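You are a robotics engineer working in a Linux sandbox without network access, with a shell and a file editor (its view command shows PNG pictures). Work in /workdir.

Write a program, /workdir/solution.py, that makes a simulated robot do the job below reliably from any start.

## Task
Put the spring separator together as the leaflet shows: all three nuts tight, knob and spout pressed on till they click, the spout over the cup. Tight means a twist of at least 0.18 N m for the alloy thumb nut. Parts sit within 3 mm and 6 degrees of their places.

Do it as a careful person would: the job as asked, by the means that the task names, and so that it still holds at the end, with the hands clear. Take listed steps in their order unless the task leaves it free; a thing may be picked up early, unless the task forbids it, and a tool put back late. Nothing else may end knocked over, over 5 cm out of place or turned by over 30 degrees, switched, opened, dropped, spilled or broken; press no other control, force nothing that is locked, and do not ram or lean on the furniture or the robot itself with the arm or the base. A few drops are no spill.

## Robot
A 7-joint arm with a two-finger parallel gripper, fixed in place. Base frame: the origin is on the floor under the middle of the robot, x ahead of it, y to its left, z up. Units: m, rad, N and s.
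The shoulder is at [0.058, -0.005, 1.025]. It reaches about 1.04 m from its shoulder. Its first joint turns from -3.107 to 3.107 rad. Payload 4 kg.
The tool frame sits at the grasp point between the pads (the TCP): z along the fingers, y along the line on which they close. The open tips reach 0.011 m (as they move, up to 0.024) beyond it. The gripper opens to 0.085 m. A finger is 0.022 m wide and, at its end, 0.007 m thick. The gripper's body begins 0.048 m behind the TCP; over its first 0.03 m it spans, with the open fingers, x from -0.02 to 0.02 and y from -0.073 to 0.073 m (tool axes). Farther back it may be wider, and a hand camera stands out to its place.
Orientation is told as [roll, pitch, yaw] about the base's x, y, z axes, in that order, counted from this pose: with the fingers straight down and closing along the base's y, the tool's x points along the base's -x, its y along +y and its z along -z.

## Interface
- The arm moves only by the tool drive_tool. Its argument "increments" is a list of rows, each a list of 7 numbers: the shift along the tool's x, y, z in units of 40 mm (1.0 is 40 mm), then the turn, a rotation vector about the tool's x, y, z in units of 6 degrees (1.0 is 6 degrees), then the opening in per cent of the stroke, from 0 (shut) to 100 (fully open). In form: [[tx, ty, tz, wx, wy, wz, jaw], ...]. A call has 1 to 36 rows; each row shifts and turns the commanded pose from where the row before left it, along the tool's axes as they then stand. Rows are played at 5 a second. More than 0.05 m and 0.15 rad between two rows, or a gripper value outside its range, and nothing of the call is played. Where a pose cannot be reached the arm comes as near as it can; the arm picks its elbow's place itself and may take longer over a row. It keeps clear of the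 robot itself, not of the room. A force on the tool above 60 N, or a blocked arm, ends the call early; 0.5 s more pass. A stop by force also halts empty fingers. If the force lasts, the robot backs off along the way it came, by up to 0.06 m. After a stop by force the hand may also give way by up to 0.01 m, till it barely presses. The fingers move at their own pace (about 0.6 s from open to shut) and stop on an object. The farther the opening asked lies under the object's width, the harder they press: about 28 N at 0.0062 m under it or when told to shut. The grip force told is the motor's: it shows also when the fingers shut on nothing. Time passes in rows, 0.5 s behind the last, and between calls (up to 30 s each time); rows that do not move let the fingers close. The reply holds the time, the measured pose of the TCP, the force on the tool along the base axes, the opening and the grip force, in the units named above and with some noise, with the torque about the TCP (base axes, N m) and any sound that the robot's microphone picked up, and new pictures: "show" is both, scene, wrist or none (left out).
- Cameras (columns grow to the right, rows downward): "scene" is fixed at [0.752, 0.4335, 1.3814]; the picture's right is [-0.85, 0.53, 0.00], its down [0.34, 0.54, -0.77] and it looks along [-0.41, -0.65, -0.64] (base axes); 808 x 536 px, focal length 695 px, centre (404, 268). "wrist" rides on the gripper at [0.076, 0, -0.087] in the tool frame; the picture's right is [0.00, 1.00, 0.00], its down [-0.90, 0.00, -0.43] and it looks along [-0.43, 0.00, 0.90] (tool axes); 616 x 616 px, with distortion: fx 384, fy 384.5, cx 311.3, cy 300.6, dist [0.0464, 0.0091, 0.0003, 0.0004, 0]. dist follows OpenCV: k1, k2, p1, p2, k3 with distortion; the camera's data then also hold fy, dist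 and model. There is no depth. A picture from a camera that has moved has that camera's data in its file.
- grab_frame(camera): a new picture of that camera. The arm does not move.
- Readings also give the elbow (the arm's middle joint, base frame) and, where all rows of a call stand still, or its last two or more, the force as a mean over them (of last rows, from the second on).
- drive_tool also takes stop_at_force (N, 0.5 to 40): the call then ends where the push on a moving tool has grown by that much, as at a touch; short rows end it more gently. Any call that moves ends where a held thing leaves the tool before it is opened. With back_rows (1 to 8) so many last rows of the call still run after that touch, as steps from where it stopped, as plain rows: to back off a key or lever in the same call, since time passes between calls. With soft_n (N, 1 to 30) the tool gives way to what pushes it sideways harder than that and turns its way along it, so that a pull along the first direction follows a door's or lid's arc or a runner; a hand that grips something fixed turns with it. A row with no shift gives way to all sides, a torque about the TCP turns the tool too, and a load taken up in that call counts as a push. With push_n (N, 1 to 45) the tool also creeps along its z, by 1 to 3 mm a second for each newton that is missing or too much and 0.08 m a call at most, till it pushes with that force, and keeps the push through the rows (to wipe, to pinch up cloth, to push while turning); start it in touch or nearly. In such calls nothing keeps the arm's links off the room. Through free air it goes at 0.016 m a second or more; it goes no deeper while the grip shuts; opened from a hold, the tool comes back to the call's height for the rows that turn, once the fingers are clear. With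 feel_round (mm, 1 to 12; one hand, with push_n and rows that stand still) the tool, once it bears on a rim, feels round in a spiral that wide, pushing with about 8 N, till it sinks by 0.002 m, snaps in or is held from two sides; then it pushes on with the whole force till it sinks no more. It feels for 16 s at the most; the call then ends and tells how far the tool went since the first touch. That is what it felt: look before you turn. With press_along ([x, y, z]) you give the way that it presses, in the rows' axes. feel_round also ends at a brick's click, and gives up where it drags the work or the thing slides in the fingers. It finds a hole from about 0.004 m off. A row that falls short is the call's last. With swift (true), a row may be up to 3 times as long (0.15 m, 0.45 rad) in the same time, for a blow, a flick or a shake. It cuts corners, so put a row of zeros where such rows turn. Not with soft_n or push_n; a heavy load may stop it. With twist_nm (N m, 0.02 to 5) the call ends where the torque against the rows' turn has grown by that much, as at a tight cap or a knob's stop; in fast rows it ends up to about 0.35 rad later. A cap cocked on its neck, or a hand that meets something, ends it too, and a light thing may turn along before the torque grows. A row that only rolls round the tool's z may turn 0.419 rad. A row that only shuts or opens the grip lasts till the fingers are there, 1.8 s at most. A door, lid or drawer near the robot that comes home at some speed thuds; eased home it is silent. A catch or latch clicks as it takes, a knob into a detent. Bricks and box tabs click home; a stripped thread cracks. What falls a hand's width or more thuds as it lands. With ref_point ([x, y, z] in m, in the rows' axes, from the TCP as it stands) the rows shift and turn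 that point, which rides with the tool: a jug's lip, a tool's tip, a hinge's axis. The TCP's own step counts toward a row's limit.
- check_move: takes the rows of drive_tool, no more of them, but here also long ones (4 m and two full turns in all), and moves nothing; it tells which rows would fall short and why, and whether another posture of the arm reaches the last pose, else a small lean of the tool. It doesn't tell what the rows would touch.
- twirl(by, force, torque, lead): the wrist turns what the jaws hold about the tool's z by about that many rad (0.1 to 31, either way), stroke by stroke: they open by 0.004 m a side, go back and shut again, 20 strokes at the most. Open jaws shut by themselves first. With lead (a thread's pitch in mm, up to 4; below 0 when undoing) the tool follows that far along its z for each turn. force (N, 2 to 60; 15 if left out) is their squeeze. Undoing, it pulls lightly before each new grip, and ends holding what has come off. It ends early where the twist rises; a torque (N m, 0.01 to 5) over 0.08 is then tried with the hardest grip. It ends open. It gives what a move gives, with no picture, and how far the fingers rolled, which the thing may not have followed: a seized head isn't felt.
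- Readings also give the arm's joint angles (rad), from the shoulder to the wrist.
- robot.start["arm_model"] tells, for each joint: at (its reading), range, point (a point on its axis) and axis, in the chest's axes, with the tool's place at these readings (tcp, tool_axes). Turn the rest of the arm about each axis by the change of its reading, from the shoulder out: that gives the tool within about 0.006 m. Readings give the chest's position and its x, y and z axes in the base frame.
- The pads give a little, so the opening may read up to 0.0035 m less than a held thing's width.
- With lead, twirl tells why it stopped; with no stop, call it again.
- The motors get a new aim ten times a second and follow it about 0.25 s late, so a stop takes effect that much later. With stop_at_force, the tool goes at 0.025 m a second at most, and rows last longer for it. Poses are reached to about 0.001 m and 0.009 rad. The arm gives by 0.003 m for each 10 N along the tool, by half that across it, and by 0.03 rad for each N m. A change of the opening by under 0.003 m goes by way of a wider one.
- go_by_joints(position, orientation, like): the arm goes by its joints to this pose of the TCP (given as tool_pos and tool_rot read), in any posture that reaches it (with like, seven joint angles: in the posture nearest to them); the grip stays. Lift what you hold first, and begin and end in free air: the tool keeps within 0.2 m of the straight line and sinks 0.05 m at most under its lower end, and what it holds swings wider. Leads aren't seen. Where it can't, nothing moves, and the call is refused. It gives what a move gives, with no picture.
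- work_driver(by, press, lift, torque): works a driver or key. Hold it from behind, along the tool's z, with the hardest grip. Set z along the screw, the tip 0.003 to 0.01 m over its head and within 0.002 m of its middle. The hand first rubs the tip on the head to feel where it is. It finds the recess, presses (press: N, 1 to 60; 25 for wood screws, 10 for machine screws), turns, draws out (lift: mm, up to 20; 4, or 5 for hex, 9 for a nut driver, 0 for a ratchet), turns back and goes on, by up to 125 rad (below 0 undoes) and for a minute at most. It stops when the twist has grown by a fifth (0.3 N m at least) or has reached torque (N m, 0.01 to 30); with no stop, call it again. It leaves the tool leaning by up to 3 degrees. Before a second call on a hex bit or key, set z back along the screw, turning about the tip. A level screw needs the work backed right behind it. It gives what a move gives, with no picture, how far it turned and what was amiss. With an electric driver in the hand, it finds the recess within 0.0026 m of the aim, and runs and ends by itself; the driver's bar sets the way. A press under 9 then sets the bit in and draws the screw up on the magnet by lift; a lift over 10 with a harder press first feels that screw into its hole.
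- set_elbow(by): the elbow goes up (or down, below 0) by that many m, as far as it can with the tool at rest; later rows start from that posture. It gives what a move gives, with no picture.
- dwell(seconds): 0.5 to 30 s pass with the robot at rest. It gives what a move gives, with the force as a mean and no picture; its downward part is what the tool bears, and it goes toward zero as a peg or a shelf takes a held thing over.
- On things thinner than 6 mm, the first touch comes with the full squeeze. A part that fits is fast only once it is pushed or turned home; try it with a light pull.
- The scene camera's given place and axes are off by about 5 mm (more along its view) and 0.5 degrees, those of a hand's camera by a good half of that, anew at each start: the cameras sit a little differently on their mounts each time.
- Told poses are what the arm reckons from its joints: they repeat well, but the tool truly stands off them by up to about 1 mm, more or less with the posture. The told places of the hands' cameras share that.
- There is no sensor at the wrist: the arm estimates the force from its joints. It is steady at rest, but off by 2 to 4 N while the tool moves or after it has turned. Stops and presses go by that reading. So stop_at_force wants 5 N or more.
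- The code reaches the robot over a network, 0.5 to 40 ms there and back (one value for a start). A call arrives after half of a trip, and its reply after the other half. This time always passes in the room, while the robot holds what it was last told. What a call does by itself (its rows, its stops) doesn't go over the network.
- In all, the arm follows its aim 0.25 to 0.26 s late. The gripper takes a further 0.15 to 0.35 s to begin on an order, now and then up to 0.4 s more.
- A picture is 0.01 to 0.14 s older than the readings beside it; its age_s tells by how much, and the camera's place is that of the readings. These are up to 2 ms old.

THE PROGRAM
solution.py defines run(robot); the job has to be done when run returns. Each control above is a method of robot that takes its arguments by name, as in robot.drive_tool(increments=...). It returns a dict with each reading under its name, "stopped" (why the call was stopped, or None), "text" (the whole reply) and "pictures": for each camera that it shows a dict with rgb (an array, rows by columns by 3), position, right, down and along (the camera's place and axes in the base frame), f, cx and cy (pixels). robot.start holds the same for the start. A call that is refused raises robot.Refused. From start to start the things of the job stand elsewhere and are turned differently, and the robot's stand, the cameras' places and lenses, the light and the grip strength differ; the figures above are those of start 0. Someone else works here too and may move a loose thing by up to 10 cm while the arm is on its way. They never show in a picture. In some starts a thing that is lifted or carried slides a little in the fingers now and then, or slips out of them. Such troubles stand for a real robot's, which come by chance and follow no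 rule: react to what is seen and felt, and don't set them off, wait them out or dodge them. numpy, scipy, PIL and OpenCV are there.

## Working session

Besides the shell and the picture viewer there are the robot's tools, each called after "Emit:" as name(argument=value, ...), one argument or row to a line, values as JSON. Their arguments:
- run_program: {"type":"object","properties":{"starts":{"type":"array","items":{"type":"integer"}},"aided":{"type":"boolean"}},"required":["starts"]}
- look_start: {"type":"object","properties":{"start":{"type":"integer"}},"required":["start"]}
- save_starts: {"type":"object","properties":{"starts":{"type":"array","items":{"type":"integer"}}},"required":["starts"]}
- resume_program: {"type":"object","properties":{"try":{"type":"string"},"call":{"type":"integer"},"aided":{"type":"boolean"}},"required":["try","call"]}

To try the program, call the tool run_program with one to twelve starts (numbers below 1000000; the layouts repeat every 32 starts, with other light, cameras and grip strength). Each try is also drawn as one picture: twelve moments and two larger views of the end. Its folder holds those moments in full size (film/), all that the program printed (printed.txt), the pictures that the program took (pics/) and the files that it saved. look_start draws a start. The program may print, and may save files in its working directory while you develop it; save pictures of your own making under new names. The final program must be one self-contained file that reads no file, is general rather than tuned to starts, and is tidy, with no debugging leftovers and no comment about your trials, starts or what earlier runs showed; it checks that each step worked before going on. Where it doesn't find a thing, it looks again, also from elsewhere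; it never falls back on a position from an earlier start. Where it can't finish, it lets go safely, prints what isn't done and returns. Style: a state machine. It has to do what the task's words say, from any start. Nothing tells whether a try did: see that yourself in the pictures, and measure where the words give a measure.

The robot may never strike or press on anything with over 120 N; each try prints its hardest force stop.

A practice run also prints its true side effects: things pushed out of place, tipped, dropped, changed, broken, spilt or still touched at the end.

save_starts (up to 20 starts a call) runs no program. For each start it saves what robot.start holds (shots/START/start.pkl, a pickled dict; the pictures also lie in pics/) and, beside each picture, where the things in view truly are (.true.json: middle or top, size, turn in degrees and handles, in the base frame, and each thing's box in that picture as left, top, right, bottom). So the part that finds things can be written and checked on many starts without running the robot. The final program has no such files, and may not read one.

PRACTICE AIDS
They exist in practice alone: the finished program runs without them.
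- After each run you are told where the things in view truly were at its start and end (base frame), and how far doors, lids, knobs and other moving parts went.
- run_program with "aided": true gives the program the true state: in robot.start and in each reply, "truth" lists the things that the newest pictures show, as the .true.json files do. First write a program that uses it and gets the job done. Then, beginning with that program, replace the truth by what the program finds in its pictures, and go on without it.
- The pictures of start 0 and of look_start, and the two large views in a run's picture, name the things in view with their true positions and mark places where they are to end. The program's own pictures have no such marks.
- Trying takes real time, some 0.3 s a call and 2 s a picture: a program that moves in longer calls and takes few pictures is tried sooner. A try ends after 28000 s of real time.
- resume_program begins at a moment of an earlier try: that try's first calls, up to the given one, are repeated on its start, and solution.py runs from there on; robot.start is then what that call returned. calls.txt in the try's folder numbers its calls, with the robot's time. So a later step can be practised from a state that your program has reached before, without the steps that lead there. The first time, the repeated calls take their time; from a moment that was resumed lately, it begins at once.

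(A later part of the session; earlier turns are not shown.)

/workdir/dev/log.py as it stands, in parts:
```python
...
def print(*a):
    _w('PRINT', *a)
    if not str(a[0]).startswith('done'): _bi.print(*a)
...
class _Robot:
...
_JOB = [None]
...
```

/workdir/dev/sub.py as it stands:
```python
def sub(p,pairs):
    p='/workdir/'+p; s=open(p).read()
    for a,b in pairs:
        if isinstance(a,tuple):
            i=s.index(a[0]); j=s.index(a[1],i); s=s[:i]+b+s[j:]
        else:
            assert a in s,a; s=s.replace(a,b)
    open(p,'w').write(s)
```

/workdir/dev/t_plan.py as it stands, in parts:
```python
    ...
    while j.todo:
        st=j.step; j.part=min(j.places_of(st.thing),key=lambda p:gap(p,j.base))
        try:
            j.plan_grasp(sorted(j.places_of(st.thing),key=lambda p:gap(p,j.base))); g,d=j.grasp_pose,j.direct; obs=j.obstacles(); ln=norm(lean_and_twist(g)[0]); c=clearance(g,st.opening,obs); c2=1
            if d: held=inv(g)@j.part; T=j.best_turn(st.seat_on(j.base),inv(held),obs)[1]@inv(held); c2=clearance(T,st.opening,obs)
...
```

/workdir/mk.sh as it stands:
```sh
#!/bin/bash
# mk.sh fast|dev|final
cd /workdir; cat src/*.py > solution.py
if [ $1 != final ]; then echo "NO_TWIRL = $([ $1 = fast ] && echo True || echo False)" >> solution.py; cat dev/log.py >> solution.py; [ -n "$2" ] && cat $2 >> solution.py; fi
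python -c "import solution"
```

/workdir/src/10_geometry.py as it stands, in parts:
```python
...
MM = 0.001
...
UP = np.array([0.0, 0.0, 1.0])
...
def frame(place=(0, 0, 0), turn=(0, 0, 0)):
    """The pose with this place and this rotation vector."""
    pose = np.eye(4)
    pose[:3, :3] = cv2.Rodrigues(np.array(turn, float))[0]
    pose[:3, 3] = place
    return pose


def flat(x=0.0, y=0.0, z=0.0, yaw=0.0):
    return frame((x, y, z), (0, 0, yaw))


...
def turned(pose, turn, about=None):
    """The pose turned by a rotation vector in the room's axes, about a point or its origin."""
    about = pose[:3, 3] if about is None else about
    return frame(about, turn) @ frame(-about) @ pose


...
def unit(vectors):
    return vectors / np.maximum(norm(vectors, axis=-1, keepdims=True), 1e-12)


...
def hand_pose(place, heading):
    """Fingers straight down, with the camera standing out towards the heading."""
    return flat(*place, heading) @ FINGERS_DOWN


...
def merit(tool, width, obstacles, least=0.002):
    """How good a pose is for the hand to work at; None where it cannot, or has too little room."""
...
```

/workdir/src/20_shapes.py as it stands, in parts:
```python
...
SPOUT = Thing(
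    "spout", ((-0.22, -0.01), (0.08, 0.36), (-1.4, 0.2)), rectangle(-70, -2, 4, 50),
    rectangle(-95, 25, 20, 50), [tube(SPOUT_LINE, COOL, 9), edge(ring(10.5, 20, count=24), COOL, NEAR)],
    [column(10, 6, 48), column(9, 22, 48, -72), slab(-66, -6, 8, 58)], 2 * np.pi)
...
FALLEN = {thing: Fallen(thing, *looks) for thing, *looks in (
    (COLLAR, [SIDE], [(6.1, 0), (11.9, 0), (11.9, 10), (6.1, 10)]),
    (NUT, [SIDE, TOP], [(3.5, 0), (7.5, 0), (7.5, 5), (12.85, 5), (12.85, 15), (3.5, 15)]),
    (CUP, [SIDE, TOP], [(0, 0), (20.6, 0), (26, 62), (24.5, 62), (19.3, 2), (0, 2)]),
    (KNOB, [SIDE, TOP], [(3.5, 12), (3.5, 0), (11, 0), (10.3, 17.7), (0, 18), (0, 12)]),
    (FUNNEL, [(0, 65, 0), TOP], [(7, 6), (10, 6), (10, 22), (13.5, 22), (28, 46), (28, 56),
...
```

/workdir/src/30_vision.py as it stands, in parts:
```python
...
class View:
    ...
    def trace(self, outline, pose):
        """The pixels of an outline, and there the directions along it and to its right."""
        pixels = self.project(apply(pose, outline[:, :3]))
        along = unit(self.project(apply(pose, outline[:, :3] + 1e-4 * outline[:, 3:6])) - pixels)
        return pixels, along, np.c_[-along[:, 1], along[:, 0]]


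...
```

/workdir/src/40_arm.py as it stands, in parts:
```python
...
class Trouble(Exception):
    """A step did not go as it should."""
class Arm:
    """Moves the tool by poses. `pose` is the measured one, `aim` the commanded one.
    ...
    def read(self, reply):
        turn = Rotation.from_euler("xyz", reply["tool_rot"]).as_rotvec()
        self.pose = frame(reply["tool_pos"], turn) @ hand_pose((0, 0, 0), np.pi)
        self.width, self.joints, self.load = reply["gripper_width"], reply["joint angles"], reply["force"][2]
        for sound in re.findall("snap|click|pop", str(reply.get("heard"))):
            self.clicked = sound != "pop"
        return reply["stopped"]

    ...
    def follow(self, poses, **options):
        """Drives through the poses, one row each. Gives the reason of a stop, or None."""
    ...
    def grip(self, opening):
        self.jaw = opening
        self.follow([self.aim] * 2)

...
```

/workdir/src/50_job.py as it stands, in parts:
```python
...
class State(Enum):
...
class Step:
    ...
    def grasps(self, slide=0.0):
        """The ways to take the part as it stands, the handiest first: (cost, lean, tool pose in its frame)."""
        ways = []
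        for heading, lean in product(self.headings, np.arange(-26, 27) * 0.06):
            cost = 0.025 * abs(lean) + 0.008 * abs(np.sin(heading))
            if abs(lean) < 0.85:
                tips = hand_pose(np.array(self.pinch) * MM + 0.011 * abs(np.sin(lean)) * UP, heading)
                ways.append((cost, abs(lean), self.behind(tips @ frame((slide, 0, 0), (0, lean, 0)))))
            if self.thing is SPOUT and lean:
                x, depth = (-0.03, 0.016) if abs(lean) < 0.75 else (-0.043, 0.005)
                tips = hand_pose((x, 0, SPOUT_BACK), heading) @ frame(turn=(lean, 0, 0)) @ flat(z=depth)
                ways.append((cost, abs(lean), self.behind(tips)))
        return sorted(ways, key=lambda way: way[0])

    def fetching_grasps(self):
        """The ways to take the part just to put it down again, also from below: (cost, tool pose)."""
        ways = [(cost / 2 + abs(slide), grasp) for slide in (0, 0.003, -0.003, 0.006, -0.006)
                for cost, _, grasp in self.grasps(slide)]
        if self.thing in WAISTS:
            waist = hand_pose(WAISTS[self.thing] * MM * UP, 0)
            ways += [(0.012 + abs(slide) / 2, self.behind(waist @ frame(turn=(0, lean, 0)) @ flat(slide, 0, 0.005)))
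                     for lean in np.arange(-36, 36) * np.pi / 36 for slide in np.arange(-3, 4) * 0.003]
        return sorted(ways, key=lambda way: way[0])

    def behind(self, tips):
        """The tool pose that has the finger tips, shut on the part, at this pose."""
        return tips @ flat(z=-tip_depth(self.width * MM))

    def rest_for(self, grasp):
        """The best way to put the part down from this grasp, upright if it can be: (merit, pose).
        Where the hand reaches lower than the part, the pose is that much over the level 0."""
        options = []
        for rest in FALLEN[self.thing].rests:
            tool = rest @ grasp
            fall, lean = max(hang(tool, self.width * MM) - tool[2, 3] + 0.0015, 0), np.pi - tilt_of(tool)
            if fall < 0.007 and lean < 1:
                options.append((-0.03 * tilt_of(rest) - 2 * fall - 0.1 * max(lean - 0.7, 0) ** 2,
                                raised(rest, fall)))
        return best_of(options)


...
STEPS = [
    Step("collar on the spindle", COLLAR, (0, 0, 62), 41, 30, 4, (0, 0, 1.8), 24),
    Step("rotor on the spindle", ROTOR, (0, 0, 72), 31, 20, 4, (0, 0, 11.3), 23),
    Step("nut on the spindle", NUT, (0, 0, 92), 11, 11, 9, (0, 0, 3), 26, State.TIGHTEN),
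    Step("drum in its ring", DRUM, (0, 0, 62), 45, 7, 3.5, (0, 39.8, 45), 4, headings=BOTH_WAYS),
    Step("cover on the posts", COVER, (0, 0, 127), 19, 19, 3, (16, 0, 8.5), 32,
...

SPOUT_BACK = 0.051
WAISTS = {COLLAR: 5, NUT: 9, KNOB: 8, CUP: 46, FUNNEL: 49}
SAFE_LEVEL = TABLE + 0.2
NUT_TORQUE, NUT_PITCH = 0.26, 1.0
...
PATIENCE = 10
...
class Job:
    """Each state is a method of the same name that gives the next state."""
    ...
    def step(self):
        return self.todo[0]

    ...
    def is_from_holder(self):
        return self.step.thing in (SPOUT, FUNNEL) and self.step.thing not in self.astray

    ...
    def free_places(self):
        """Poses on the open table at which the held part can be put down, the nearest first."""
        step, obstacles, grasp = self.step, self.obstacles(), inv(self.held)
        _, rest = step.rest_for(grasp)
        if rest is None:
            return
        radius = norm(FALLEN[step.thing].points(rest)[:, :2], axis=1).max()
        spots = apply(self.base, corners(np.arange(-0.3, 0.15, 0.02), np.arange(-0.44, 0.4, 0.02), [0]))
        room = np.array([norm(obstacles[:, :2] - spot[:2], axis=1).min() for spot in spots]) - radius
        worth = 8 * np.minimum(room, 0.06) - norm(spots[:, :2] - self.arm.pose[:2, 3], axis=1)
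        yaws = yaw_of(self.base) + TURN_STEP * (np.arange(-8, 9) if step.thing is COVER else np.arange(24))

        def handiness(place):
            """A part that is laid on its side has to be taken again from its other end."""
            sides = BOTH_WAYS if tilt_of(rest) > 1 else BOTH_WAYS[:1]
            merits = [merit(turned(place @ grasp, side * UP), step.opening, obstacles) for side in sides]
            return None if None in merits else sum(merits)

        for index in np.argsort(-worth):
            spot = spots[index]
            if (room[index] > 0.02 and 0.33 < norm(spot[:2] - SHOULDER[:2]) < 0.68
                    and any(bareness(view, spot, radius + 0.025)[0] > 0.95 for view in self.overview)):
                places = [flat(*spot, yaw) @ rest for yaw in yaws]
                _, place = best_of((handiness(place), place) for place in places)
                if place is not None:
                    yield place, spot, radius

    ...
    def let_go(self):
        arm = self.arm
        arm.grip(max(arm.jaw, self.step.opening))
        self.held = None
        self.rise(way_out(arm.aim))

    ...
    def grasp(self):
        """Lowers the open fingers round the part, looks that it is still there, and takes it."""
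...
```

```bash
cd /workdir; python - <<'E'
exec(open('dev/sub.py').read())
sub('src/50_job.py',[
(("            if self.thing is SPOUT and lean:","        return sorted(ways"),'''            if self.thing is SPOUT and lean:
                x, depth, swivels = (-0.03, 0.016, [0]) if abs(lean) < 0.75 else (-0.037, 0.004, SWIVELS)
                for swivel in swivels:
                    tips = hand_pose((x, 0, SPOUT_BACK), heading) @ frame(turn=(lean, 0, 0))
                    tips = tips @ frame(turn=(0, swivel, 0)) @ flat(0.006 * swivel, 0, depth)
                    ways.append((cost + 0.004 * abs(swivel), abs(lean), self.behind(tips)))
'''),
("SPOUT_BACK = 0.051\n","SPOUT_BACK = 0.051\nSWIVELS = (0, 0.35, -0.35, 0.7, -0.7)\n"),
("""        options = []
        for rest in FALLEN[self.thing].rests:
            tool""","""        options = []
        spin = flat(yaw=0 if self.thing.period else np.arctan2(grasp[0, 1], grasp[1, 1]))
        for rest in FALLEN[self.thing].rests @ spin:
            tool"""),
(("        def handiness(place):","        for index in np.argsort(-worth)"),'''        def handiness(place, spot):
            """A part that is laid on its side has to be taken again, leaning over from its top."""
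            tools, top = [place @ grasp], place[:3, 2]
            if abs(top[2]) < 0.5:
                over = hand_pose(spot + 0.04 * UP, np.arctan2(-top[1], -top[0]))
                tools.append(turned(over, 0.85 * unit(np.cross(UP, top)), spot + 0.02 * UP))
            merits = [merit(tool, step.opening, obstacles) for tool in tools]
            return None if None in merits else sum(merits)

'''),("handiness(place), place","handiness(place, spot), place")])
sub('dev/t_plan.py',[("st=j.step; j.part","st=j.step\n        if not st.fetched: j.mounted.append(j.todo.pop(0)); continue\n        j.part")])
E
cd dev; (timeout 500 python t_plan.py > /tmp/plan.txt 2>&1 &) ; timeout 560 python t_fall.py 0 2 8 9 10 11; cat /tmp/plan.txt | tr '\n' ';'
```

```text
collar 1 9s 15>0(t90 f0) 45>45(t0 f0) 0>S0 | 45>45(t0 f0) 0>S0 | 45>45(t0 f0) 0>S0 | 45>45(t0 f0) 0>S0 | 10>10(t90 f0) 45>45(t0 f0) 0>S0 | 15>15(t90 f0) 45>45(t0 f0) 0>S0 | 45>45(t0 f0) 0>S0 | 15>0(t90 f0) 45>45(t0 f0) 0>S0
nut 1 8s 16>5(t90 f0) 45>45(t0 f0) 0>S0 | 45>45(t0 f0) 0>S0 | 45>45(t0 f0) 0>S0 | 45>45(t0 f0) 0>S0 | 16>5(t90 f0) 45>45(t0 f0) 0>S0 | 16>5(t90 f0) 45>45(t0 f0) 0>S0 | 45>45(t0 f0) 0>S0 | 45>45(t0 f0) 0>S0
nut 2 14s 50>40(t90 f6) 45>45(t0 f0) 0>S0 | 50>40(t90 f5) 45>45(t0 f0) 0>S0 | 50>40(t90 f6) 45>45(t0 f0) 0>S0 | 50>40(t90 f5) 45>45(t0 f0) 0>S0 | 50>40(t90 f6) 45>45(t0 f0) 0>S0 | 45>45(t90 f6) 45>45(t0 f0) 0>S0 | 45>45(t90 f7) 45>45(t0 f0) 0>S0 | 50>40(t90 f6) 45>45(t0 f0) 0>S0
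cup 1 10s 33>15(t90 f0) 45>45(t0 f0) 3>S3 | 44>48(t0 f0) 3>S3 | 47>45(t0 f0) 3>S3 | 47>45(t0 f0) 3>S3 | FAIL | 38>35(t90 f1) 45>45(t0 f0) 3>S3 | 50>48(t0 f0) 3>S3 | 45>45(t0 f0) 3>S3
cup 2 13s 40>50(t90 f1) 45>45(t0 f0) 3>S3 | 40>50(t90 f2) 47>45(t0 f0) 3>S3 | 45>45(t90 f1) 45>45(t0 f0) 3>S3 | 45>45(t90 f0) 47>45(t0 f0) 3>S3 | 45>45(t90 f1) 45>45(t0 f0) 3>S3 | 45>45(t90 f0) 47>45(t0 f0) 3>S3 | 45>45(t90 f0) 45>45(t0 f0) 3>S3 | 45>45(t90 f1) 45>45(t0 f0) 3>S3
knob 1 11s 45>45(t0 f0) 17>S17 | 45>45(t0 f0) 17>S17 | 15>15(t90 f0) 45>45(t0 f0) 17>S17 | 25>25(t90 f0) 45>45(t0 f0) 17>S17 | 45>45(t0 f0) 17>S17 | 45>45(t0 f0) 17>S17 | 45>45(t0 f0) 17>S17 | 45>45(t0 f0) 17>S17
knob 2 17s 45>45(t90 f4) 45>45(t0 f0) 17>S17 | 45>45(t90 f4) 45>45(t0 f0) 17>S17 | 45>45(t90 f4) 45>45(t0 f0) 17>S17 | 45>45(t90 f4) 45>45(t0 f0) 17>S17 | 45>45(t90 f4) 45>45(t0 f0) 17>S17 | 45>45(t90 f4) 45>45(t0 f0) 17>S17 | 45>45(t90 f4) 45>45(t0 f0) 17>S17 | 45>45(t90 f4) 45>45(t0 f0) 17>S17
spout 1 4s FAIL | 13>13(t92 f0) 21>S86 | 21>S86 | 20>20(t92 f0) 40>S90 | 20>S89 | FAIL | 13>S79 | 21>S86
spout 2 3s 13>S79 | FAIL | 13>S79 | 3>3(t92 f0) 13>S79 | 13>S79 | 13>13(t92 f0) 13>S79 | 13>S79 | 13>S79
funnel 1 13s 48>S17 | 15>50(t0 f0) 0>S0 | 40>S31 | 32>45(t0 f0) 3>S3 | 0>0(t65 f0) 48>S17 | 41>48(t0 f0) 0>S0 | 48>S17 | 16>55(t0 f0) 0>S0
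funnel 2 13s 45>45(t90 f1) 54>S38 | 45>45(t90 f0) 54>S38 | 45>45(t90 f1) 54>S38 | 45>45(t90 f0) 54>S38 | FAIL | 10>10(t180 f1) 45>45(t90 f1) 54>S38 | 45>45(t90 f0) 54>S38 | 45>45(t90 f0) 45>45(t0 f0) 0>S0
0 1 s nut* 0.06 10/10, cup 0.06 10/10, knob 0.30 10/8;1 1 s cup 0.06 10/10, knob 0.30 10/8;2 1 s cup 0.24 10/10, knob 0.30 10/8, spout 0.06 10/10, funnel 0.06 10/10;3 1 s cup 0.36 10/10, knob 0.30 10/8;4 1 s collar 0.18 5/10, drum 0.30 10/10, nut* 0.24 9/10, cup 0.06 10/10, knob 0.30 10/8;5 1 s cup 0.06 10/10, knob 0.30 10/8;6 1 s cup 0.06 10/10, knob 0.30 10/8, spout 0.06 10/10, funnel 0.06 10/10;7 1 s cup* 0.54 10/10, knob 0.30 10/8, funnel 0.06 10/10;8 1 s cup 0.06 10/10, knob 0.30 10/8;9 1 s cup 0.06 10/10, knob 0.30 10/8;10 1 s cup 0.12 10/10, knob 0.30 10/8;11 1 s cup 0.24 10/10, knob 0.30 10/8;12 2 s collar 0.18 7/10, drum 0.06 10/10, nut* 0.24 9/10, cup 0.06 10/10, knob 0.30 10/8;13 1 s drum 0.12 10/10, cup 0.06 10/10, knob 0.30 10/8;14 1 s cup 0.06 10/10, knob 0.30 10/8;15 1 s drum 0.12 10/10, cup 0.24 9/10, knob 0.30 10/8, spout 0.06 10/10;16 1 s cup 0.06 10/10, knob 0.30 10/8;17 1 s nut* 0.06 10/10, cup 0.06 10/10, knob 0.30 10/8;18 1 s nut* 0.12 10/10, cup 0.06 10/10, knob 0.18 10/6, spout 0.30 10/10, funnel 0.06 10/10;19 1 s cup 0.06 10/10, knob 0.30 10/8;20 1 s cup 0.06 10/10, knob 0.30 10/8;21 1 s knob 0.30 10/8;22 1 s collar 0.36 10/7, cup 0.06 10/10, knob 0.30 10/8;23 1 s cup 0.12 10/10, knob 0.30 10/8, spout 0.06 10/10;24 1 s cup 0.06 10/10, knob 0.30 10/8;25 1 s cup 0.06 10/10, knob 0.30 10/8;26 2 s nut* 0.36 10/10, cup 0.06 10/10, knob 0.30 10/8;27 1 s cup 0.06 10/10, knob 0.30 10/8;28 1 s collar 0.24 10/6, cup 0.12 10/10, knob 0.30 10/8;29 1 s cup 0.12 9/10, knob 0.30 10/8;30 1 s cup 0.30 10/10, knob 0.30 10/8, spout 0.18 10/10, funnel 0.06 10/10;31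 1 s cup 0.18 10/10, knob 0.30 10/8;
```

```bash
cd /workdir; python - <<'E'
exec(open('dev/sub.py').read())
sub('src/50_job.py',[
(("            waist = hand_pose(WAISTS","        return sorted(ways"),'''            for sink, lean, slide in product((0, 0.005), np.arange(72) * np.pi / 36, np.arange(-3, 4) * 0.003):
                waist = hand_pose((WAISTS[self.thing] * MM - sink) * UP, 0) @ frame(turn=(0, lean, 0))
                ways.append((0.012 + (sink + abs(slide)) / 2, self.behind(waist @ flat(slide, 0, 0.005))))
''')])
E
cat > dev/x_fault.py <<'E'

CHANCE = {'collar': 0.3, 'rotor': 0.25, 'nut': 0.4, 'drum': 0.1, 'cover': 0.15, 'cup': 0.6, 'knob': 0.6, 'spout': 0.6, 'funnel': 0.6}
ORDERS = [[2, 0, 1], [8, 9], [3, 4, 10, 11]]
_follow = Arm.follow; _carry = Job.carry; _recover = Job.recover; _S = dict(rows=None, done=set())
def _follow2(self, poses, **k):
    if _S['rows'] is not None and _TAG[0] == 'carry':
        if _S['rows'] < len(poses):
            n, _S['rows'] = _S['rows'], None
            if n: _follow(self, poses[:n])
            self.grip(_JOB[0].step.opening); self.follow([self.aim] * 10); _S['check'] = True
            raise Trouble('INJECTED DROP ' + _JOB[0].step.thing.name)
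        _S['rows'] -= len(poses)
    return _follow(self, poses, **k)
def _carry2(self):
    _S['rows'] = None
    if self.step not in _S['done'] and _S['rng'].random() < CHANCE[self.step.thing.name]: _S['rows'] = int(_S['rng'].choice([0, 0, 1, 2, 3, 6, 9, 12, 15])) + 3 * self.is_from_holder()
    _S['done'].add(self.step); return _carry(self)
def _recover2(self):
    if self.setbacks > PATIENCE - 3 and self.held is None:
        print('SKIP ' + self.step.label); self.let_go(); self.todo.pop(0); self.setbacks = 0; self.seat = None; return State.SURVEY if self.todo else State.WITHDRAW
    return _recover(self)
Arm.follow = _follow2; Job.carry = _carry2; Job.recover = _recover2
def run(robot):
    _S['rng'] = np.random.default_rng(int(robot.start['pictures']['wrist']['rgb'].sum()))
    job = _JOB[0] = Job(_Robot(robot))
    if _S['rng'].random() < LATE:
        job.todo = [STEPS[i] for i in (8, 9, 3, 4, 10, 11, 5, 6, 0, 1, 2)]
        first = Job.first_state; Job.first_state = lambda s: State.WITHDRAW if s.todo and s.step is STEPS[0] else first(s)
    job.run()
LATE = 0.55
E
./mk.sh fast dev/x_fault.py
```

```text
(no output)
```

Emit:
run_program(
  starts=[1,4,6,8,9,11,14,17,19,21],
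  aided=true,
)

```text
start 1: the program crashed; ended at 140 s after 62 calls; force stops 0; side effects: none; picture: runs/016_start1/film.png
truly, at the start (base frame, m): brass collar middle [0.411, 0.381, 0.735], turned -31.0 degrees; orange rotor middle [0.37, 0.197, 0.74], turned 43.0 degrees; clear drum middle [0.445, 0.468, 0.762], turned 177.0 degrees; white drum cover middle [0.498, -0.066, 0.742], turned -97.0 degrees; yellow inlet funnel middle [0.685, 0.11, 0.761], turned 90.0 degrees; red catch cup middle [0.659, 0.422, 0.761], turned 132.0 degrees; alloy thumb nut middle [0.535, 0.392, 0.737], turned 6.0 degrees; alloy thumb nut middle [0.695, 0.211, 0.737], turned -55.0 degrees; alloy thumb nut middle [0.758, -0.043, 0.737], turned -79.0 degrees; grey outlet spout middle [0.685, -0.001, 0.765], turned 0.0 degrees; black speed knob middle [0.378, 0.09, 0.739], turned 109.0 degrees; blue separator base middle [0.547, 0.24, 0.803], turned -90.0 degrees
truly, at the end (base frame, m): brass collar middle [0.411, 0.381, 0.735], turned -31.0 degrees; orange rotor middle [0.37, 0.197, 0.74], turned 43.0 degrees; clear drum middle [0.445, 0.468, 0.762], turned 177.0 degrees; white drum cover middle [0.498, -0.066, 0.742], turned -97.0 degrees; yellow inlet funnel middle [0.685, 0.11, 0.761], turned 90.0 degrees; red catch cup middle [0.659, 0.422, 0.761], turned 134.0 degrees; alloy thumb nut middle [0.535, 0.392, 0.737], turned 6.0 degrees; alloy thumb nut middle [0.695, 0.211, 0.737], turned -55.0 degrees; alloy thumb nut middle [0.758, -0.043, 0.737], turned -79.0 degrees; grey outlet spout middle [0.685, -0.001, 0.765], turned 0.0 degrees; black speed knob middle [0.378, 0.09, 0.739], turned 109.0 degrees; blue separator base middle [0.547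, 0.24, 0.803], turned -90.0 degrees; spring separator leaflet middle [0.836, 0.276, 0.863], turned -92.0 degrees; funnel and spout holder middle [0.685, 0.04, 0.739], turned -90.0 degrees
carry: INJECTED DROP cup
Traceback (most recent call last):
  File "solution.py", line 1723, in run
    job.run()
    ~~~~~~~^^
  File "solution.py", line 1051, in run
    state = getattr(self, state.name.lower())()
  File "solution.py", line 1678, in g
    held = self.held; _TAG[0] = name; _w('==', name, self.todo[0].label if self.todo else '', 'call', _N[0]); r = f(self)
                                                                                                                  ~^^^^^^
  File "solution.py", line 1456, in examine
    sightings = [(pose, quality) for pose, quality in find_fallen(views, fallen, self.supports(spot))
                                                      ~~~~~~~~~~~^^^^^^^^^^^^^^^^^^^^^^^^^^^^^^^^^^^^
  File "solution.py", line 1674, in find_fallen
    _w('   FALLEN %.0fs' % (_tm.time() - t0), *out[:3], sep=' | '); return res
    ~~^^^^^^^^^^^^^^^^^^^^^^^^^^^^^^^^^^^^^^^^^^^^^^^^^^^^^^^^^^^^
TypeError: _w() got an unexpected keyword argument 'sep'

start 4: the program crashed; ended at 137 s after 63 calls; force stops 0; side effects: none; picture: runs/016_start4/film.png
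truly, at the start (base frame, m): brass collar middle [0.617, 0.353, 0.735], turned 147.0 degrees; orange rotor middle [0.396, 0.431, 0.74], turned 159.0 degrees; clear drum middle [0.728, 0.476, 0.762], turned -164.0 degrees; white drum cover middle [0.542, -0.149, 0.742], turned 169.0 degrees; yellow inlet funnel middle [0.646, 0.094, 0.761], turned 98.0 degrees; red catch cup middle [0.539, 0.379, 0.761], turned -75.0 degrees; alloy thumb nut middle [0.48, 0.021, 0.737], turned -28.0 degrees; alloy thumb nut middle [0.768, 0.278, 0.737], turned 77.0 degrees; alloy thumb nut middle [0.459, 0.205, 0.737], turned -47.0 degrees; grey outlet spout middle [0.662, -0.016, 0.765], turned 8.0 degrees; black speed knob middle [0.774, 0.027, 0.739], turned -15.0 degrees; funnel and spout holder middle [0.656, 0.024, 0.739], turned -82.0 degrees; blue separator base middle [0.598, 0.24, 0.803], turned -90.0 degrees
truly, at the end (base frame, m): brass collar middle [0.617, 0.353, 0.735], turned 147.0 degrees; orange rotor middle [0.396, 0.431, 0.74], turned 159.0 degrees; clear drum middle [0.728, 0.476, 0.762], turned -164.0 degrees; white drum cover middle [0.542, -0.149, 0.742], turned 169.0 degrees; yellow inlet funnel middle [0.646, 0.094, 0.761], turned 98.0 degrees; red catch cup middle [0.539, 0.379, 0.761], turned -77.0 degrees; alloy thumb nut middle [0.48, 0.021, 0.737], turned -28.0 degrees; alloy thumb nut middle [0.768, 0.278, 0.737], turned 77.0 degrees; alloy thumb nut middle [0.459, 0.205, 0.737], turned -47.0 degrees; grey outlet spout middle [0.662, -0.016, 0.765], turned 8.0 degrees; black speed knob middle [0.774, 0.027, 0.739], turned -15.0 degrees; blue separator base middle [0.598, 0.24, 0.803], turned -90.0 degrees; funnel and spout holder middle [0.656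, 0.024, 0.739], turned -82.0 degrees; spring separator leaflet middle [0.936, 0.249, 0.863], turned -88.0 degrees
carry: INJECTED DROP cup
Traceback (most recent call last):
  File "solution.py", line 1723, in run
    job.run()
    ~~~~~~~^^
  File "solution.py", line 1051, in run
    state = getattr(self, state.name.lower())()
  File "solution.py", line 1678, in g
    held = self.held; _TAG[0] = name; _w('==', name, self.todo[0].label if self.todo else '', 'call', _N[0]); r = f(self)
                                                                                                                  ~^^^^^^
  File "solution.py", line 1456, in examine
    sightings = [(pose, quality) for pose, quality in find_fallen(views, fallen, self.supports(spot))
                                                      ~~~~~~~~~~~^^^^^^^^^^^^^^^^^^^^^^^^^^^^^^^^^^^^
  File "solution.py", line 1674, in find_fallen
    _w('   FALLEN %.0fs' % (_tm.time() - t0), *out[:3], sep=' | '); return res
    ~~^^^^^^^^^^^^^^^^^^^^^^^^^^^^^^^^^^^^^^^^^^^^^^^^^^^^^^^^^^^^
TypeError: _w() got an unexpected keyword argument 'sep'

start 6: the program crashed; ended at 199 s after 112 calls; force stops 0; side effects: none; picture: runs/016_start6/film.png
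truly, at the start (base frame, m): brass collar middle [0.581, 0.248, 0.735], turned -80.0 degrees; orange rotor middle [0.482, 0.216, 0.74], turned -61.0 degrees; clear drum middle [0.485, 0.364, 0.762], turned -157.0 degrees; white drum cover middle [0.529, -0.189, 0.742], turned -174.0 degrees; yellow inlet funnel middle [0.786, 0.033, 0.761], turned 90.0 degrees; red catch cup middle [0.595, 0.394, 0.761], turned 94.0 degrees; alloy thumb nut middle [0.708, 0.283, 0.737], turned 77.0 degrees; alloy thumb nut middle [0.716, -0.178, 0.737], turned 117.0 degrees; alloy thumb nut middle [0.521, 0.033, 0.737], turned 17.0 degrees; grey outlet spout middle [0.786, -0.078, 0.765], turned 0.0 degrees; black speed knob middle [0.589, -0.011, 0.739], turned -90.0 degrees; blue separator base middle [0.647, 0.14, 0.803], turned -90.0 degrees
truly, at the end (base frame, m): orange rotor middle [0.685, 0.141, 0.812], turned 0.0 degrees; clear drum middle [0.485, 0.364, 0.762], turned -157.0 degrees; white drum cover middle [0.529, -0.189, 0.742], turned -174.0 degrees; yellow inlet funnel middle [0.786, 0.033, 0.761], turned 90.0 degrees; red catch cup middle [0.595, 0.394, 0.761], turned 94.0 degrees; alloy thumb nut middle [0.853, 0.068, 0.737], turned -100.0 degrees; alloy thumb nut middle [0.716, -0.178, 0.737], turned 117.0 degrees; alloy thumb nut middle [0.521, 0.033, 0.737], turned 17.0 degrees; grey outlet spout middle [0.786, -0.078, 0.765], turned 0.0 degrees; black speed knob middle [0.589, -0.011, 0.739], turned -90.0 degrees; spring separator leaflet middle [0.986, 0.138, 0.863], turned -73.0 degrees; funnel and spout holder middle [0.786, -0.037, 0.739], turned -90.0 degrees; blue separator base middle [0.647, 0.14, 0.803], turned -90.0 degrees
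carry: INJECTED DROP nut
Traceback (most recent call last):
  File "solution.py", line 1723, in run
    job.run()
    ~~~~~~~^^
  File "solution.py", line 1051, in run
    state = getattr(self, state.name.lower())()
  File "solution.py", line 1678, in g
    held = self.held; _TAG[0] = name; _w('==', name, self.todo[0].label if self.todo else '', 'call', _N[0]); r = f(self)
                                                                                                                  ~^^^^^^
  File "solution.py", line 1456, in examine
    sightings = [(pose, quality) for pose, quality in find_fallen(views, fallen, self.supports(spot))
                                                      ~~~~~~~~~~~^^^^^^^^^^^^^^^^^^^^^^^^^^^^^^^^^^^^
  File "solution.py", line 1674, in find_fallen
    _w('   FALLEN %.0fs' % (_tm.time() - t0), *out[:3], sep=' | '); return res
    ~~^^^^^^^^^^^^^^^^^^^^^^^^^^^^^^^^^^^^^^^^^^^^^^^^^^^^^^^^^^^^
TypeError: _w() got an unexpected keyword argument 'sep'

start 8: the program crashed; ended at 183 s after 100 calls; force stops 0; side effects: none; picture: runs/016_start8/film.png
truly, at the start (base frame, m): brass collar middle [0.415, 0.195, 0.735], turned -162.0 degrees; orange rotor middle [0.414, 0.274, 0.74], turned -15.0 degrees; clear drum middle [0.624, 0.356, 0.762], turned -75.0 degrees; white drum cover middle [0.569, -0.052, 0.742], turned -68.0 degrees; yellow inlet funnel middle [0.746, 0.039, 0.761], turned 102.0 degrees; red catch cup middle [0.77, 0.127, 0.761], turned 18.0 degrees; alloy thumb nut middle [0.646, 0.269, 0.737], turned 118.0 degrees; alloy thumb nut middle [0.435, 0.107, 0.737], turned -138.0 degrees; alloy thumb nut middle [0.441, -0.115, 0.737], turned -66.0 degrees; grey outlet spout middle [0.769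, -0.069, 0.765], turned 12.0 degrees; black speed knob middle [0.435, 0.006, 0.739], turned -5.0 degrees; blue separator base middle [0.597, 0.14, 0.803], turned -90.0 degrees; funnel and spout holder middle [0.76, -0.029, 0.739], turned -78.0 degrees
truly, at the end (base frame, m): brass collar middle [0.415, 0.195, 0.735], turned -162.0 degrees; orange rotor middle [0.414, 0.274, 0.74], turned -15.0 degrees; clear drum middle [0.624, 0.356, 0.762], turned -75.0 degrees; white drum cover middle [0.569, -0.052, 0.742], turned -68.0 degrees; yellow inlet funnel middle [0.746, 0.039, 0.761], turned 102.0 degrees; red catch cup middle [0.541, 0.141, 0.773], turned 18.0 degrees; alloy thumb nut middle [0.646, 0.269, 0.737], turned 118.0 degrees; alloy thumb nut middle [0.435, 0.107, 0.737], turned -138.0 degrees; alloy thumb nut middle [0.441, -0.115, 0.737], turned -66.0 degrees; grey outlet spout middle [0.769, -0.069, 0.765], turned 12.0 degrees; black speed knob middle [0.532, 0.101, 0.753], turned 9.0 degrees; blue separator base middle [0.597, 0.14, 0.803], turned -90.0 degrees; funnel and spout holder middle [0.76, -0.029, 0.739], turned -78.0 degrees
carry: INJECTED DROP knob
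Traceback (most recent call last):
  File "solution.py", line 1723, in run
    job.run()
    ~~~~~~~^^
  File "solution.py", line 1051, in run
    state = getattr(self, state.name.lower())()
  File "solution.py", line 1678, in g
    held = self.held; _TAG[0] = name; _w('==', name, self.todo[0].label if self.todo else '', 'call', _N[0]); r = f(self)
                                                                                                                  ~^^^^^^
  File "solution.py", line 1456, in examine
    sightings = [(pose, quality) for pose, quality in find_fallen(views, fallen, self.supports(spot))
                                                      ~~~~~~~~~~~^^^^^^^^^^^^^^^^^^^^^^^^^^^^^^^^^^^^
  File "solution.py", line 1674, in find_fallen
    _w('   FALLEN %.0fs' % (_tm.time() - t0), *out[:3], sep=' | '); return res
    ~~^^^^^^^^^^^^^^^^^^^^^^^^^^^^^^^^^^^^^^^^^^^^^^^^^^^^^^^^^^^^
TypeError: _w() got an unexpected keyword argument 'sep'

start 9: the program crashed; ended at 143 s after 69 calls; force stops 0; side effects: none; picture: runs/016_start9/film.png
truly, at the start (base frame, m): brass collar middle [0.517, 0.429, 0.735], turned -30.0 degrees; orange rotor middle [0.423, 0.486, 0.74], turned -137.0 degrees; clear drum middle [0.635, 0.482, 0.762], turned -8.0 degrees; white drum cover middle [0.561, 0.089, 0.742], turned -100.0 degrees; yellow inlet funnel middle [0.721, 0.162, 0.761], turned 99.0 degrees; red catch cup middle [0.535, 0.522, 0.761], turned -138.0 degrees; alloy thumb nut middle [0.4, 0.115, 0.737], turned -88.0 degrees; alloy thumb nut middle [0.652, -0.073, 0.737], turned 118.0 degrees; alloy thumb nut middle [0.437, 0.194, 0.737], turned 160.0 degrees; grey outlet spout middle [0.738, 0.052, 0.765], turned 9.0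 degrees; black speed knob middle [0.46, 0.264, 0.739], turned 16.0 degrees
truly, at the end (base frame, m): brass collar middle [0.517, 0.429, 0.735], turned -30.0 degrees; orange rotor middle [0.423, 0.486, 0.74], turned -137.0 degrees; clear drum middle [0.635, 0.482, 0.762], turned -8.0 degrees; white drum cover middle [0.561, 0.089, 0.742], turned -100.0 degrees; yellow inlet funnel middle [0.721, 0.162, 0.761], turned 99.0 degrees; red catch cup middle [0.573, 0.549, 0.753], turned -74.0 degrees; alloy thumb nut middle [0.4, 0.115, 0.737], turned -88.0 degrees; alloy thumb nut middle [0.652, -0.073, 0.737], turned 118.0 degrees; alloy thumb nut middle [0.437, 0.194, 0.737], turned 160.0 degrees; grey outlet spout middle [0.738, 0.052, 0.765], turned 9.0 degrees; black speed knob middle [0.46, 0.264, 0.739], turned 16.0 degrees; blue separator base middle [0.598, 0.29, 0.803], turned -90.0 degrees; spring separator leaflet middle [0.916, 0.293, 0.863], turned -83.0 degrees
carry: INJECTED DROP cup
Traceback (most recent call last):
  File "solution.py", line 1723, in run
    job.run()
    ~~~~~~~^^
  File "solution.py", line 1051, in run
    state = getattr(self, state.name.lower())()
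  File "solution.py", line 1678, in g
    held = self.held; _TAG[0] = name; _w('==', name, self.todo[0].label if self.todo else '', 'call', _N[0]); r = f(self)
                                                                                                                  ~^^^^^^
  File "solution.py", line 1456, in examine
    sightings = [(pose, quality) for pose, quality in find_fallen(views, fallen, self.supports(spot))
                                                      ~~~~~~~~~~~^^^^^^^^^^^^^^^^^^^^^^^^^^^^^^^^^^^^
  File "solution.py", line 1674, in find_fallen
    _w('   FALLEN %.0fs' % (_tm.time() - t0), *out[:3], sep=' | '); return res
    ~~^^^^^^^^^^^^^^^^^^^^^^^^^^^^^^^^^^^^^^^^^^^^^^^^^^^^^^^^^^^^
TypeError: _w() got an unexpected keyword argument 'sep'

start 11: the program crashed; ended at 136 s after 62 calls; force stops 0; side effects: none; picture: runs/016_start11/film.png
truly, at the start (base frame, m): brass collar middle [0.384, 0.157, 0.735], turned -96.0 degrees; orange rotor middle [0.364, 0.502, 0.74], turned -61.0 degrees; clear drum middle [0.564, 0.513, 0.762], turned 27.0 degrees; white drum cover middle [0.514, 0.107, 0.742], turned -168.0 degrees; yellow inlet funnel middle [0.679, 0.157, 0.761], turned 81.0 degrees; red catch cup middle [0.675, 0.476, 0.761], turned 103.0 degrees; alloy thumb nut middle [0.463, 0.543, 0.737], turned 117.0 degrees; alloy thumb nut middle [0.653, 0.411, 0.737], turned 174.0 degrees; alloy thumb nut middle [0.458, -0.03, 0.737], turned 160.0 degrees; grey outlet spout middle [0.661, 0.047, 0.765], turned -9.0 degrees; black speed knob middle [0.405, -0.019, 0.739], turned -138.0 degrees; blue separator base middle [0.547, 0.29, 0.803], turned -90.0 degrees
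truly, at the end (base frame, m): brass collar middle [0.376, 0.16, 0.735], turned -43.0 degrees; orange rotor middle [0.364, 0.502, 0.74], turned -61.0 degrees; clear drum middle [0.564, 0.513, 0.762], turned 27.0 degrees; white drum cover middle [0.514, 0.107, 0.742], turned -168.0 degrees; yellow inlet funnel middle [0.679, 0.157, 0.761], turned 81.0 degrees; red catch cup middle [0.675, 0.476, 0.761], turned 103.0 degrees; alloy thumb nut middle [0.463, 0.543, 0.737], turned 117.0 degrees; alloy thumb nut middle [0.653, 0.411, 0.737], turned 174.0 degrees; alloy thumb nut middle [0.458, -0.03, 0.737], turned 160.0 degrees; grey outlet spout middle [0.661, 0.047, 0.765], turned -9.0 degrees; black speed knob middle [0.405, -0.019, 0.739], turned -138.0 degrees; blue separator base middle [0.547, 0.29, 0.803], turned -90.0 degrees; funnel and spout holder middle [0.668, 0.088, 0.739], turned -99.0 degrees
carry: INJECTED DROP collar
Traceback (most recent call last):
  File "solution.py", line 1723, in run
    job.run()
    ~~~~~~~^^
  File "solution.py", line 1051, in run
    state = getattr(self, state.name.lower())()
  File "solution.py", line 1678, in g
    held = self.held; _TAG[0] = name; _w('==', name, self.todo[0].label if self.todo else '', 'call', _N[0]); r = f(self)
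                                                                                                                  ~^^^^^^
  File "solution.py", line 1456, in examine
    sightings = [(pose, quality) for pose, quality in find_fallen(views, fallen, self.supports(spot))
                                                      ~~~~~~~~~~~^^^^^^^^^^^^^^^^^^^^^^^^^^^^^^^^^^^^
  File "solution.py", line 1674, in find_fallen
    _w('   FALLEN %.0fs' % (_tm.time() - t0), *out[:3], sep=' | '); return res
    ~~^^^^^^^^^^^^^^^^^^^^^^^^^^^^^^^^^^^^^^^^^^^^^^^^^^^^^^^^^^^^
TypeError: _w() got an unexpected keyword argument 'sep'

start 14: the program crashed; ended at 139 s after 62 calls; force stops 0; side effects: none; picture: runs/016_start14/film.png
truly, at the start (base frame, m): brass collar middle [0.433, 0.156, 0.735], turned 140.0 degrees; orange rotor middle [0.523, 0.307, 0.74], turned 167.0 degrees; clear drum middle [0.717, 0.354, 0.762], turned 62.0 degrees; white drum cover middle [0.621, -0.092, 0.742], turned -93.0 degrees; yellow inlet funnel middle [0.762, 0.015, 0.761], turned 93.0 degrees; red catch cup middle [0.753, 0.189, 0.761], turned -156.0 degrees; alloy thumb nut middle [0.459, -0.091, 0.737], turned 143.0 degrees; alloy thumb nut middle [0.494, -0.223, 0.737], turned 97.0 degrees; alloy thumb nut middle [0.511, -0.005, 0.737], turned -157.0 degrees; grey outlet spout middle [0.768, -0.095, 0.765], turned 3.0 degrees; black speed knob middle [0.467, 0.098, 0.739], turned 4.0 degrees; blue separator base middle [0.597, 0.14, 0.803], turned -90.0 degrees
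truly, at the end (base frame, m): brass collar middle [0.433, 0.156, 0.735], turned 140.0 degrees; orange rotor middle [0.523, 0.307, 0.74], turned 167.0 degrees; clear drum middle [0.717, 0.354, 0.762], turned 62.0 degrees; white drum cover middle [0.621, -0.092, 0.742], turned -93.0 degrees; yellow inlet funnel middle [0.762, 0.015, 0.761], turned 93.0 degrees; red catch cup middle [0.753, 0.189, 0.761], turned -158.0 degrees; alloy thumb nut middle [0.459, -0.091, 0.737], turned 143.0 degrees; alloy thumb nut middle [0.494, -0.223, 0.737], turned 97.0 degrees; alloy thumb nut middle [0.511, -0.005, 0.737], turned -157.0 degrees; grey outlet spout middle [0.768, -0.095, 0.765], turned 3.0 degrees; black speed knob middle [0.467, 0.098, 0.739], turned 4.0 degrees; blue separator base middle [0.597, 0.14, 0.803], turned -90.0 degrees; spring separator leaflet middle [0.939, 0.127, 0.863], turned -96.0 degrees; funnel and spout holder middle [0.766, -0.054, 0.739], turned -87.0 degrees
carry: INJECTED DROP cup
Traceback (most recent call last):
  File "solution.py", line 1723, in run
    job.run()
    ~~~~~~~^^
  File "solution.py", line 1051, in run
    state = getattr(self, state.name.lower())()
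  File "solution.py", line 1678, in g
    held = self.held; _TAG[0] = name; _w('==', name, self.todo[0].label if self.todo else '', 'call', _N[0]); r = f(self)
                                                                                                                  ~^^^^^^
  File "solution.py", line 1456, in examine
    sightings = [(pose, quality) for pose, quality in find_fallen(views, fallen, self.supports(spot))
                                                      ~~~~~~~~~~~^^^^^^^^^^^^^^^^^^^^^^^^^^^^^^^^^^^^
  File "solution.py", line 1674, in find_fallen
    _w('   FALLEN %.0fs' % (_tm.time() - t0), *out[:3], sep=' | '); return res
    ~~^^^^^^^^^^^^^^^^^^^^^^^^^^^^^^^^^^^^^^^^^^^^^^^^^^^^^^^^^^^^
TypeError: _w() got an unexpected keyword argument 'sep'

start 17: the program crashed; ended at 158 s after 72 calls; force stops 0; side effects: none; picture: runs/016_start17/film.png
truly, at the start (base frame, m): brass collar middle [0.575, 0.218, 0.735], turned -137.0 degrees; orange rotor middle [0.334, 0.266, 0.74], turned -114.0 degrees; clear drum middle [0.539, 0.315, 0.762], turned -171.0 degrees; white drum cover middle [0.444, -0.253, 0.742], turned -178.0 degrees; yellow inlet funnel middle [0.621, -0.09, 0.761], turned 90.0 degrees; red catch cup middle [0.455, -0.056, 0.761], turned 103.0 degrees; alloy thumb nut middle [0.306, -0.109, 0.737], turned -120.0 degrees; alloy thumb nut middle [0.293, 0.046, 0.737], turned -39.0 degrees; alloy thumb nut middle [0.35, 0.096, 0.737], turned -78.0 degrees; grey outlet spout middle [0.622, -0.201, 0.765], turned 0.0 degrees; black speed knob middle [0.326, -0.056, 0.739], turned 115.0 degrees; blue separator base middle [0.497, 0.09, 0.803], turned -90.0 degrees
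truly, at the end (base frame, m): clear drum middle [0.539, 0.315, 0.762], turned -171.0 degrees; white drum cover middle [0.444, -0.253, 0.742], turned -178.0 degrees; yellow inlet funnel middle [0.621, -0.09, 0.761], turned 90.0 degrees; red catch cup middle [0.556, -0.076, 0.753], turned -40.0 degrees; alloy thumb nut middle [0.306, -0.109, 0.737], turned -120.0 degrees; alloy thumb nut middle [0.293, 0.046, 0.737], turned -39.0 degrees; alloy thumb nut middle [0.35, 0.096, 0.737], turned -78.0 degrees; grey outlet spout middle [0.622, -0.201, 0.765], turned 0.0 degrees; black speed knob middle [0.326, -0.056, 0.739], turned 115.0 degrees; blue separator base middle [0.497, 0.09, 0.803], turned -90.0 degrees; funnel and spout holder middle [0.622, -0.16, 0.739], turned -90.0 degrees; spring separator leaflet middle [0.81, -0.011, 0.863], turned -82.0 degrees
carry: INJECTED DROP cup
Traceback (most recent call last):
  File "solution.py", line 1723, in run
    job.run()
    ~~~~~~~^^
  File "solution.py", line 1051, in run
    state = getattr(self, state.name.lower())()
  File "solution.py", line 1678, in g
    held = self.held; _TAG[0] = name; _w('==', name, self.todo[0].label if self.todo else '', 'call', _N[0]); r = f(self)
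                                                                                                                  ~^^^^^^
  File "solution.py", line 1456, in examine
    sightings = [(pose, quality) for pose, quality in find_fallen(views, fallen, self.supports(spot))
                                                      ~~~~~~~~~~~^^^^^^^^^^^^^^^^^^^^^^^^^^^^^^^^^^^^
  File "solution.py", line 1674, in find_fallen
    _w('   FALLEN %.0fs' % (_tm.time() - t0), *out[:3], sep=' | '); return res
    ~~^^^^^^^^^^^^^^^^^^^^^^^^^^^^^^^^^^^^^^^^^^^^^^^^^^^^^^^^^^^^
TypeError: _w() got an unexpected keyword argument 'sep'

start 19: the program crashed; ended at 137 s after 62 calls; force stops 0; side effects: none; picture: runs/016_start19/film.png
truly, at the start (base frame, m): brass collar middle [0.36, 0.069, 0.735], turned -70.0 degrees; orange rotor middle [0.406, 0.383, 0.74], turned -116.0 degrees; clear drum middle [0.535, 0.334, 0.762], turned -164.0 degrees; white drum cover middle [0.559, -0.109, 0.742], turned 111.0 degrees; yellow inlet funnel middle [0.711, 0.011, 0.761], turned 82.0 degrees; red catch cup middle [0.663, 0.277, 0.761], turned 81.0 degrees; alloy thumb nut middle [0.54, -0.237, 0.737], turned 48.0 degrees; alloy thumb nut middle [0.457, -0.132, 0.737], turned -3.0 degrees; alloy thumb nut middle [0.376, 0.202, 0.737], turned -60.0 degrees; grey outlet spout middle [0.696, -0.099, 0.765], turned -8.0 degrees; black speed knob middle [0.409, -0.111, 0.739], turned 104.0 degrees; funnel and spout holder middle [0.702, -0.059, 0.739], turned -98.0 degrees; blue separator base middle [0.547, 0.14, 0.803], turned -90.0 degrees
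truly, at the end (base frame, m): brass collar middle [0.36, 0.069, 0.735], turned -70.0 degrees; orange rotor middle [0.406, 0.383, 0.74], turned -116.0 degrees; clear drum middle [0.535, 0.334, 0.762], turned -164.0 degrees; white drum cover middle [0.559, -0.109, 0.742], turned 111.0 degrees; yellow inlet funnel middle [0.711, 0.011, 0.761], turned 82.0 degrees; red catch cup middle [0.664, 0.277, 0.761], turned 82.0 degrees; alloy thumb nut middle [0.54, -0.237, 0.737], turned 48.0 degrees; alloy thumb nut middle [0.457, -0.132, 0.737], turned -3.0 degrees; alloy thumb nut middle [0.376, 0.202, 0.737], turned -60.0 degrees; grey outlet spout middle [0.696, -0.099, 0.765], turned -8.0 degrees; black speed knob middle [0.409, -0.111, 0.739], turned 104.0 degrees; blue separator base middle [0.547, 0.14, 0.803], turned -90.0 degrees; spring separator leaflet middle [0.884, 0.123, 0.863], turned -93.0 degrees; funnel and spout holder middle [0.702, -0.059, 0.739], turned -98.0 degrees
carry: INJECTED DROP cup
Traceback (most recent call last):
  File "solution.py", line 1723, in run
    job.run()
    ~~~~~~~^^
  File "solution.py", line 1051, in run
    state = getattr(self, state.name.lower())()
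  File "solution.py", line 1678, in g
    held = self.held; _TAG[0] = name; _w('==', name, self.todo[0].label if self.todo else '', 'call', _N[0]); r = f(self)
                                                                                                                  ~^^^^^^
  File "solution.py", line 1456, in examine
    sightings = [(pose, quality) for pose, quality in find_fallen(views, fallen, self.supports(spot))
                                                      ~~~~~~~~~~~^^^^^^^^^^^^^^^^^^^^^^^^^^^^^^^^^^^^
  File "solution.py", line 1674, in find_fallen
    _w('   FALLEN %.0fs' % (_tm.time() - t0), *out[:3], sep=' | '); return res
    ~~^^^^^^^^^^^^^^^^^^^^^^^^^^^^^^^^^^^^^^^^^^^^^^^^^^^^^^^^^^^^
TypeError: _w() got an unexpected keyword argument 'sep'

start 21: the program crashed; ended at 479 s after 312 calls; force stops 0; side effects: none; picture: runs/016_start21/film.png
truly, at the start (base frame, m): brass collar middle [0.625, 0.408, 0.735], turned 83.0 degrees; orange rotor middle [0.442, 0.408, 0.74], turned 174.0 degrees; clear drum middle [0.435, 0.147, 0.762], turned 9.0 degrees; white drum cover middle [0.508, -0.117, 0.742], turned -22.0 degrees; yellow inlet funnel middle [0.731, 0.098, 0.761], turned 91.0 degrees; red catch cup middle [0.738, 0.21, 0.761], turned 163.0 degrees; alloy thumb nut middle [0.642, -0.097, 0.737], turned 33.0 degrees; alloy thumb nut middle [0.416, 0.236, 0.737], turned -16.0 degrees; alloy thumb nut middle [0.501, -0.005, 0.737], turned -162.0 degrees; grey outlet spout middle [0.732, -0.013, 0.765], turned 1.0 degrees; black speed knob middle [0.586, 0.039, 0.739], turned -69.0 degrees
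truly, at the end (base frame, m): orange rotor middle [0.635, 0.241, 0.812], turned -179.0 degrees; clear drum middle [0.635, 0.241, 0.824], turned 24.0 degrees; white drum cover middle [0.635, 0.24, 0.869], turned -90.0 degrees; yellow inlet funnel middle [0.731, 0.098, 0.761], turned 91.0 degrees; red catch cup middle [0.105, 0.147, 0.069], turned -147.0 degrees; alloy thumb nut middle [0.635, 0.18, 0.876], turned 63.0 degrees; alloy thumb nut middle [0.635, 0.3, 0.876], turned -136.0 degrees; grey outlet spout middle [0.732, -0.013, 0.765], turned 1.0 degrees; black speed knob middle [0.586, 0.039, 0.739], turned -69.0 degrees; blue separator base middle [0.598, 0.24, 0.803], turned -90.0 degrees; funnel and spout holder middle [0.732, 0.028, 0.739], turned -89.0 degrees
carry: INJECTED DROP collar
grasp: the nut is not between the fingers
locate: the nut is not where it was
carry: INJECTED DROP cup
Traceback (most recent call last):
  File "solution.py", line 1723, in run
    job.run()
    ~~~~~~~^^
  File "solution.py", line 1051, in run
    state = getattr(self, state.name.lower())()
  File "solution.py", line 1678, in g
    held = self.held; _TAG[0] = name; _w('==', name, self.todo[0].label if self.todo else '', 'call', _N[0]); r = f(self)
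                                                                                                                  ~^^^^^^
  File "solution.py", line 1456, in examine
    sightings = [(pose, quality) for pose, quality in find_fallen(views, fallen, self.supports(spot))
                                                      ~~~~~~~~~~~^^^^^^^^^^^^^^^^^^^^^^^^^^^^^^^^^^^^
  File "solution.py", line 1674, in find_fallen
    _w('   FALLEN %.0fs' % (_tm.time() - t0), *out[:3], sep=' | '); return res
    ~~^^^^^^^^^^^^^^^^^^^^^^^^^^^^^^^^^^^^^^^^^^^^^^^^^^^^^^^^^^^^
TypeError: _w() got an unexpected keyword argument 'sep'
```

```bash
cd /workdir; cat > dev/story.py <<'E'
import sys,glob,re
for f in sorted(glob.glob(f'/workdir/runs/{sys.argv[1]}_start*/trace.txt'),key=lambda p:int(p.split('start')[1].split('/')[0])):
    s=f.split('start')[1].split('/')[0]
    if sys.argv[2:] and s not in sys.argv[2:]: continue
    out=[];call=0
    for l in open(f):
        if l[0].isdigit(): call=l.split()[0]
        if l.startswith('PRINT done'): out.append('+'+l.split()[2])
        elif l.startswith('PRINT'): out.append(f"[{call} "+l[6:].strip().replace('the ','').replace('carry: INJECTED ','')[:48]+']')
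        elif l.startswith('== set_down'): out.append('SD')
        elif l.startswith('== regrip'): out.append('RG')
        elif 'FALLEN' in l:
            m=re.search(r'(\d+)\] t(\d+) q(\S+)',l); out.append(f'(z{int(m[1])-730} t{m[2]} q{m[3][1:]})' if m and float(m[3])>0.55 else '.')
    print(s,' '.join(out).replace('. ','.'))
E
python dev/story.py 016
```

```text
1 [33 DROP cup]
4 [34 DROP cup]
6 +collar +rotor [87 DROP nut]
8 +cup [67 DROP knob]
9 [34 DROP cup]
11 [35 DROP collar]
14 [35 DROP cup]
17 [34 DROP cup]
19 [33 DROP cup]
21 [36 DROP collar] +collar +rotor +nut +drum +cover [178 grasp: nut is not between fingers] +nut [209 locate: nut is not where it was] +nut RG +left [279 DROP cup]
```

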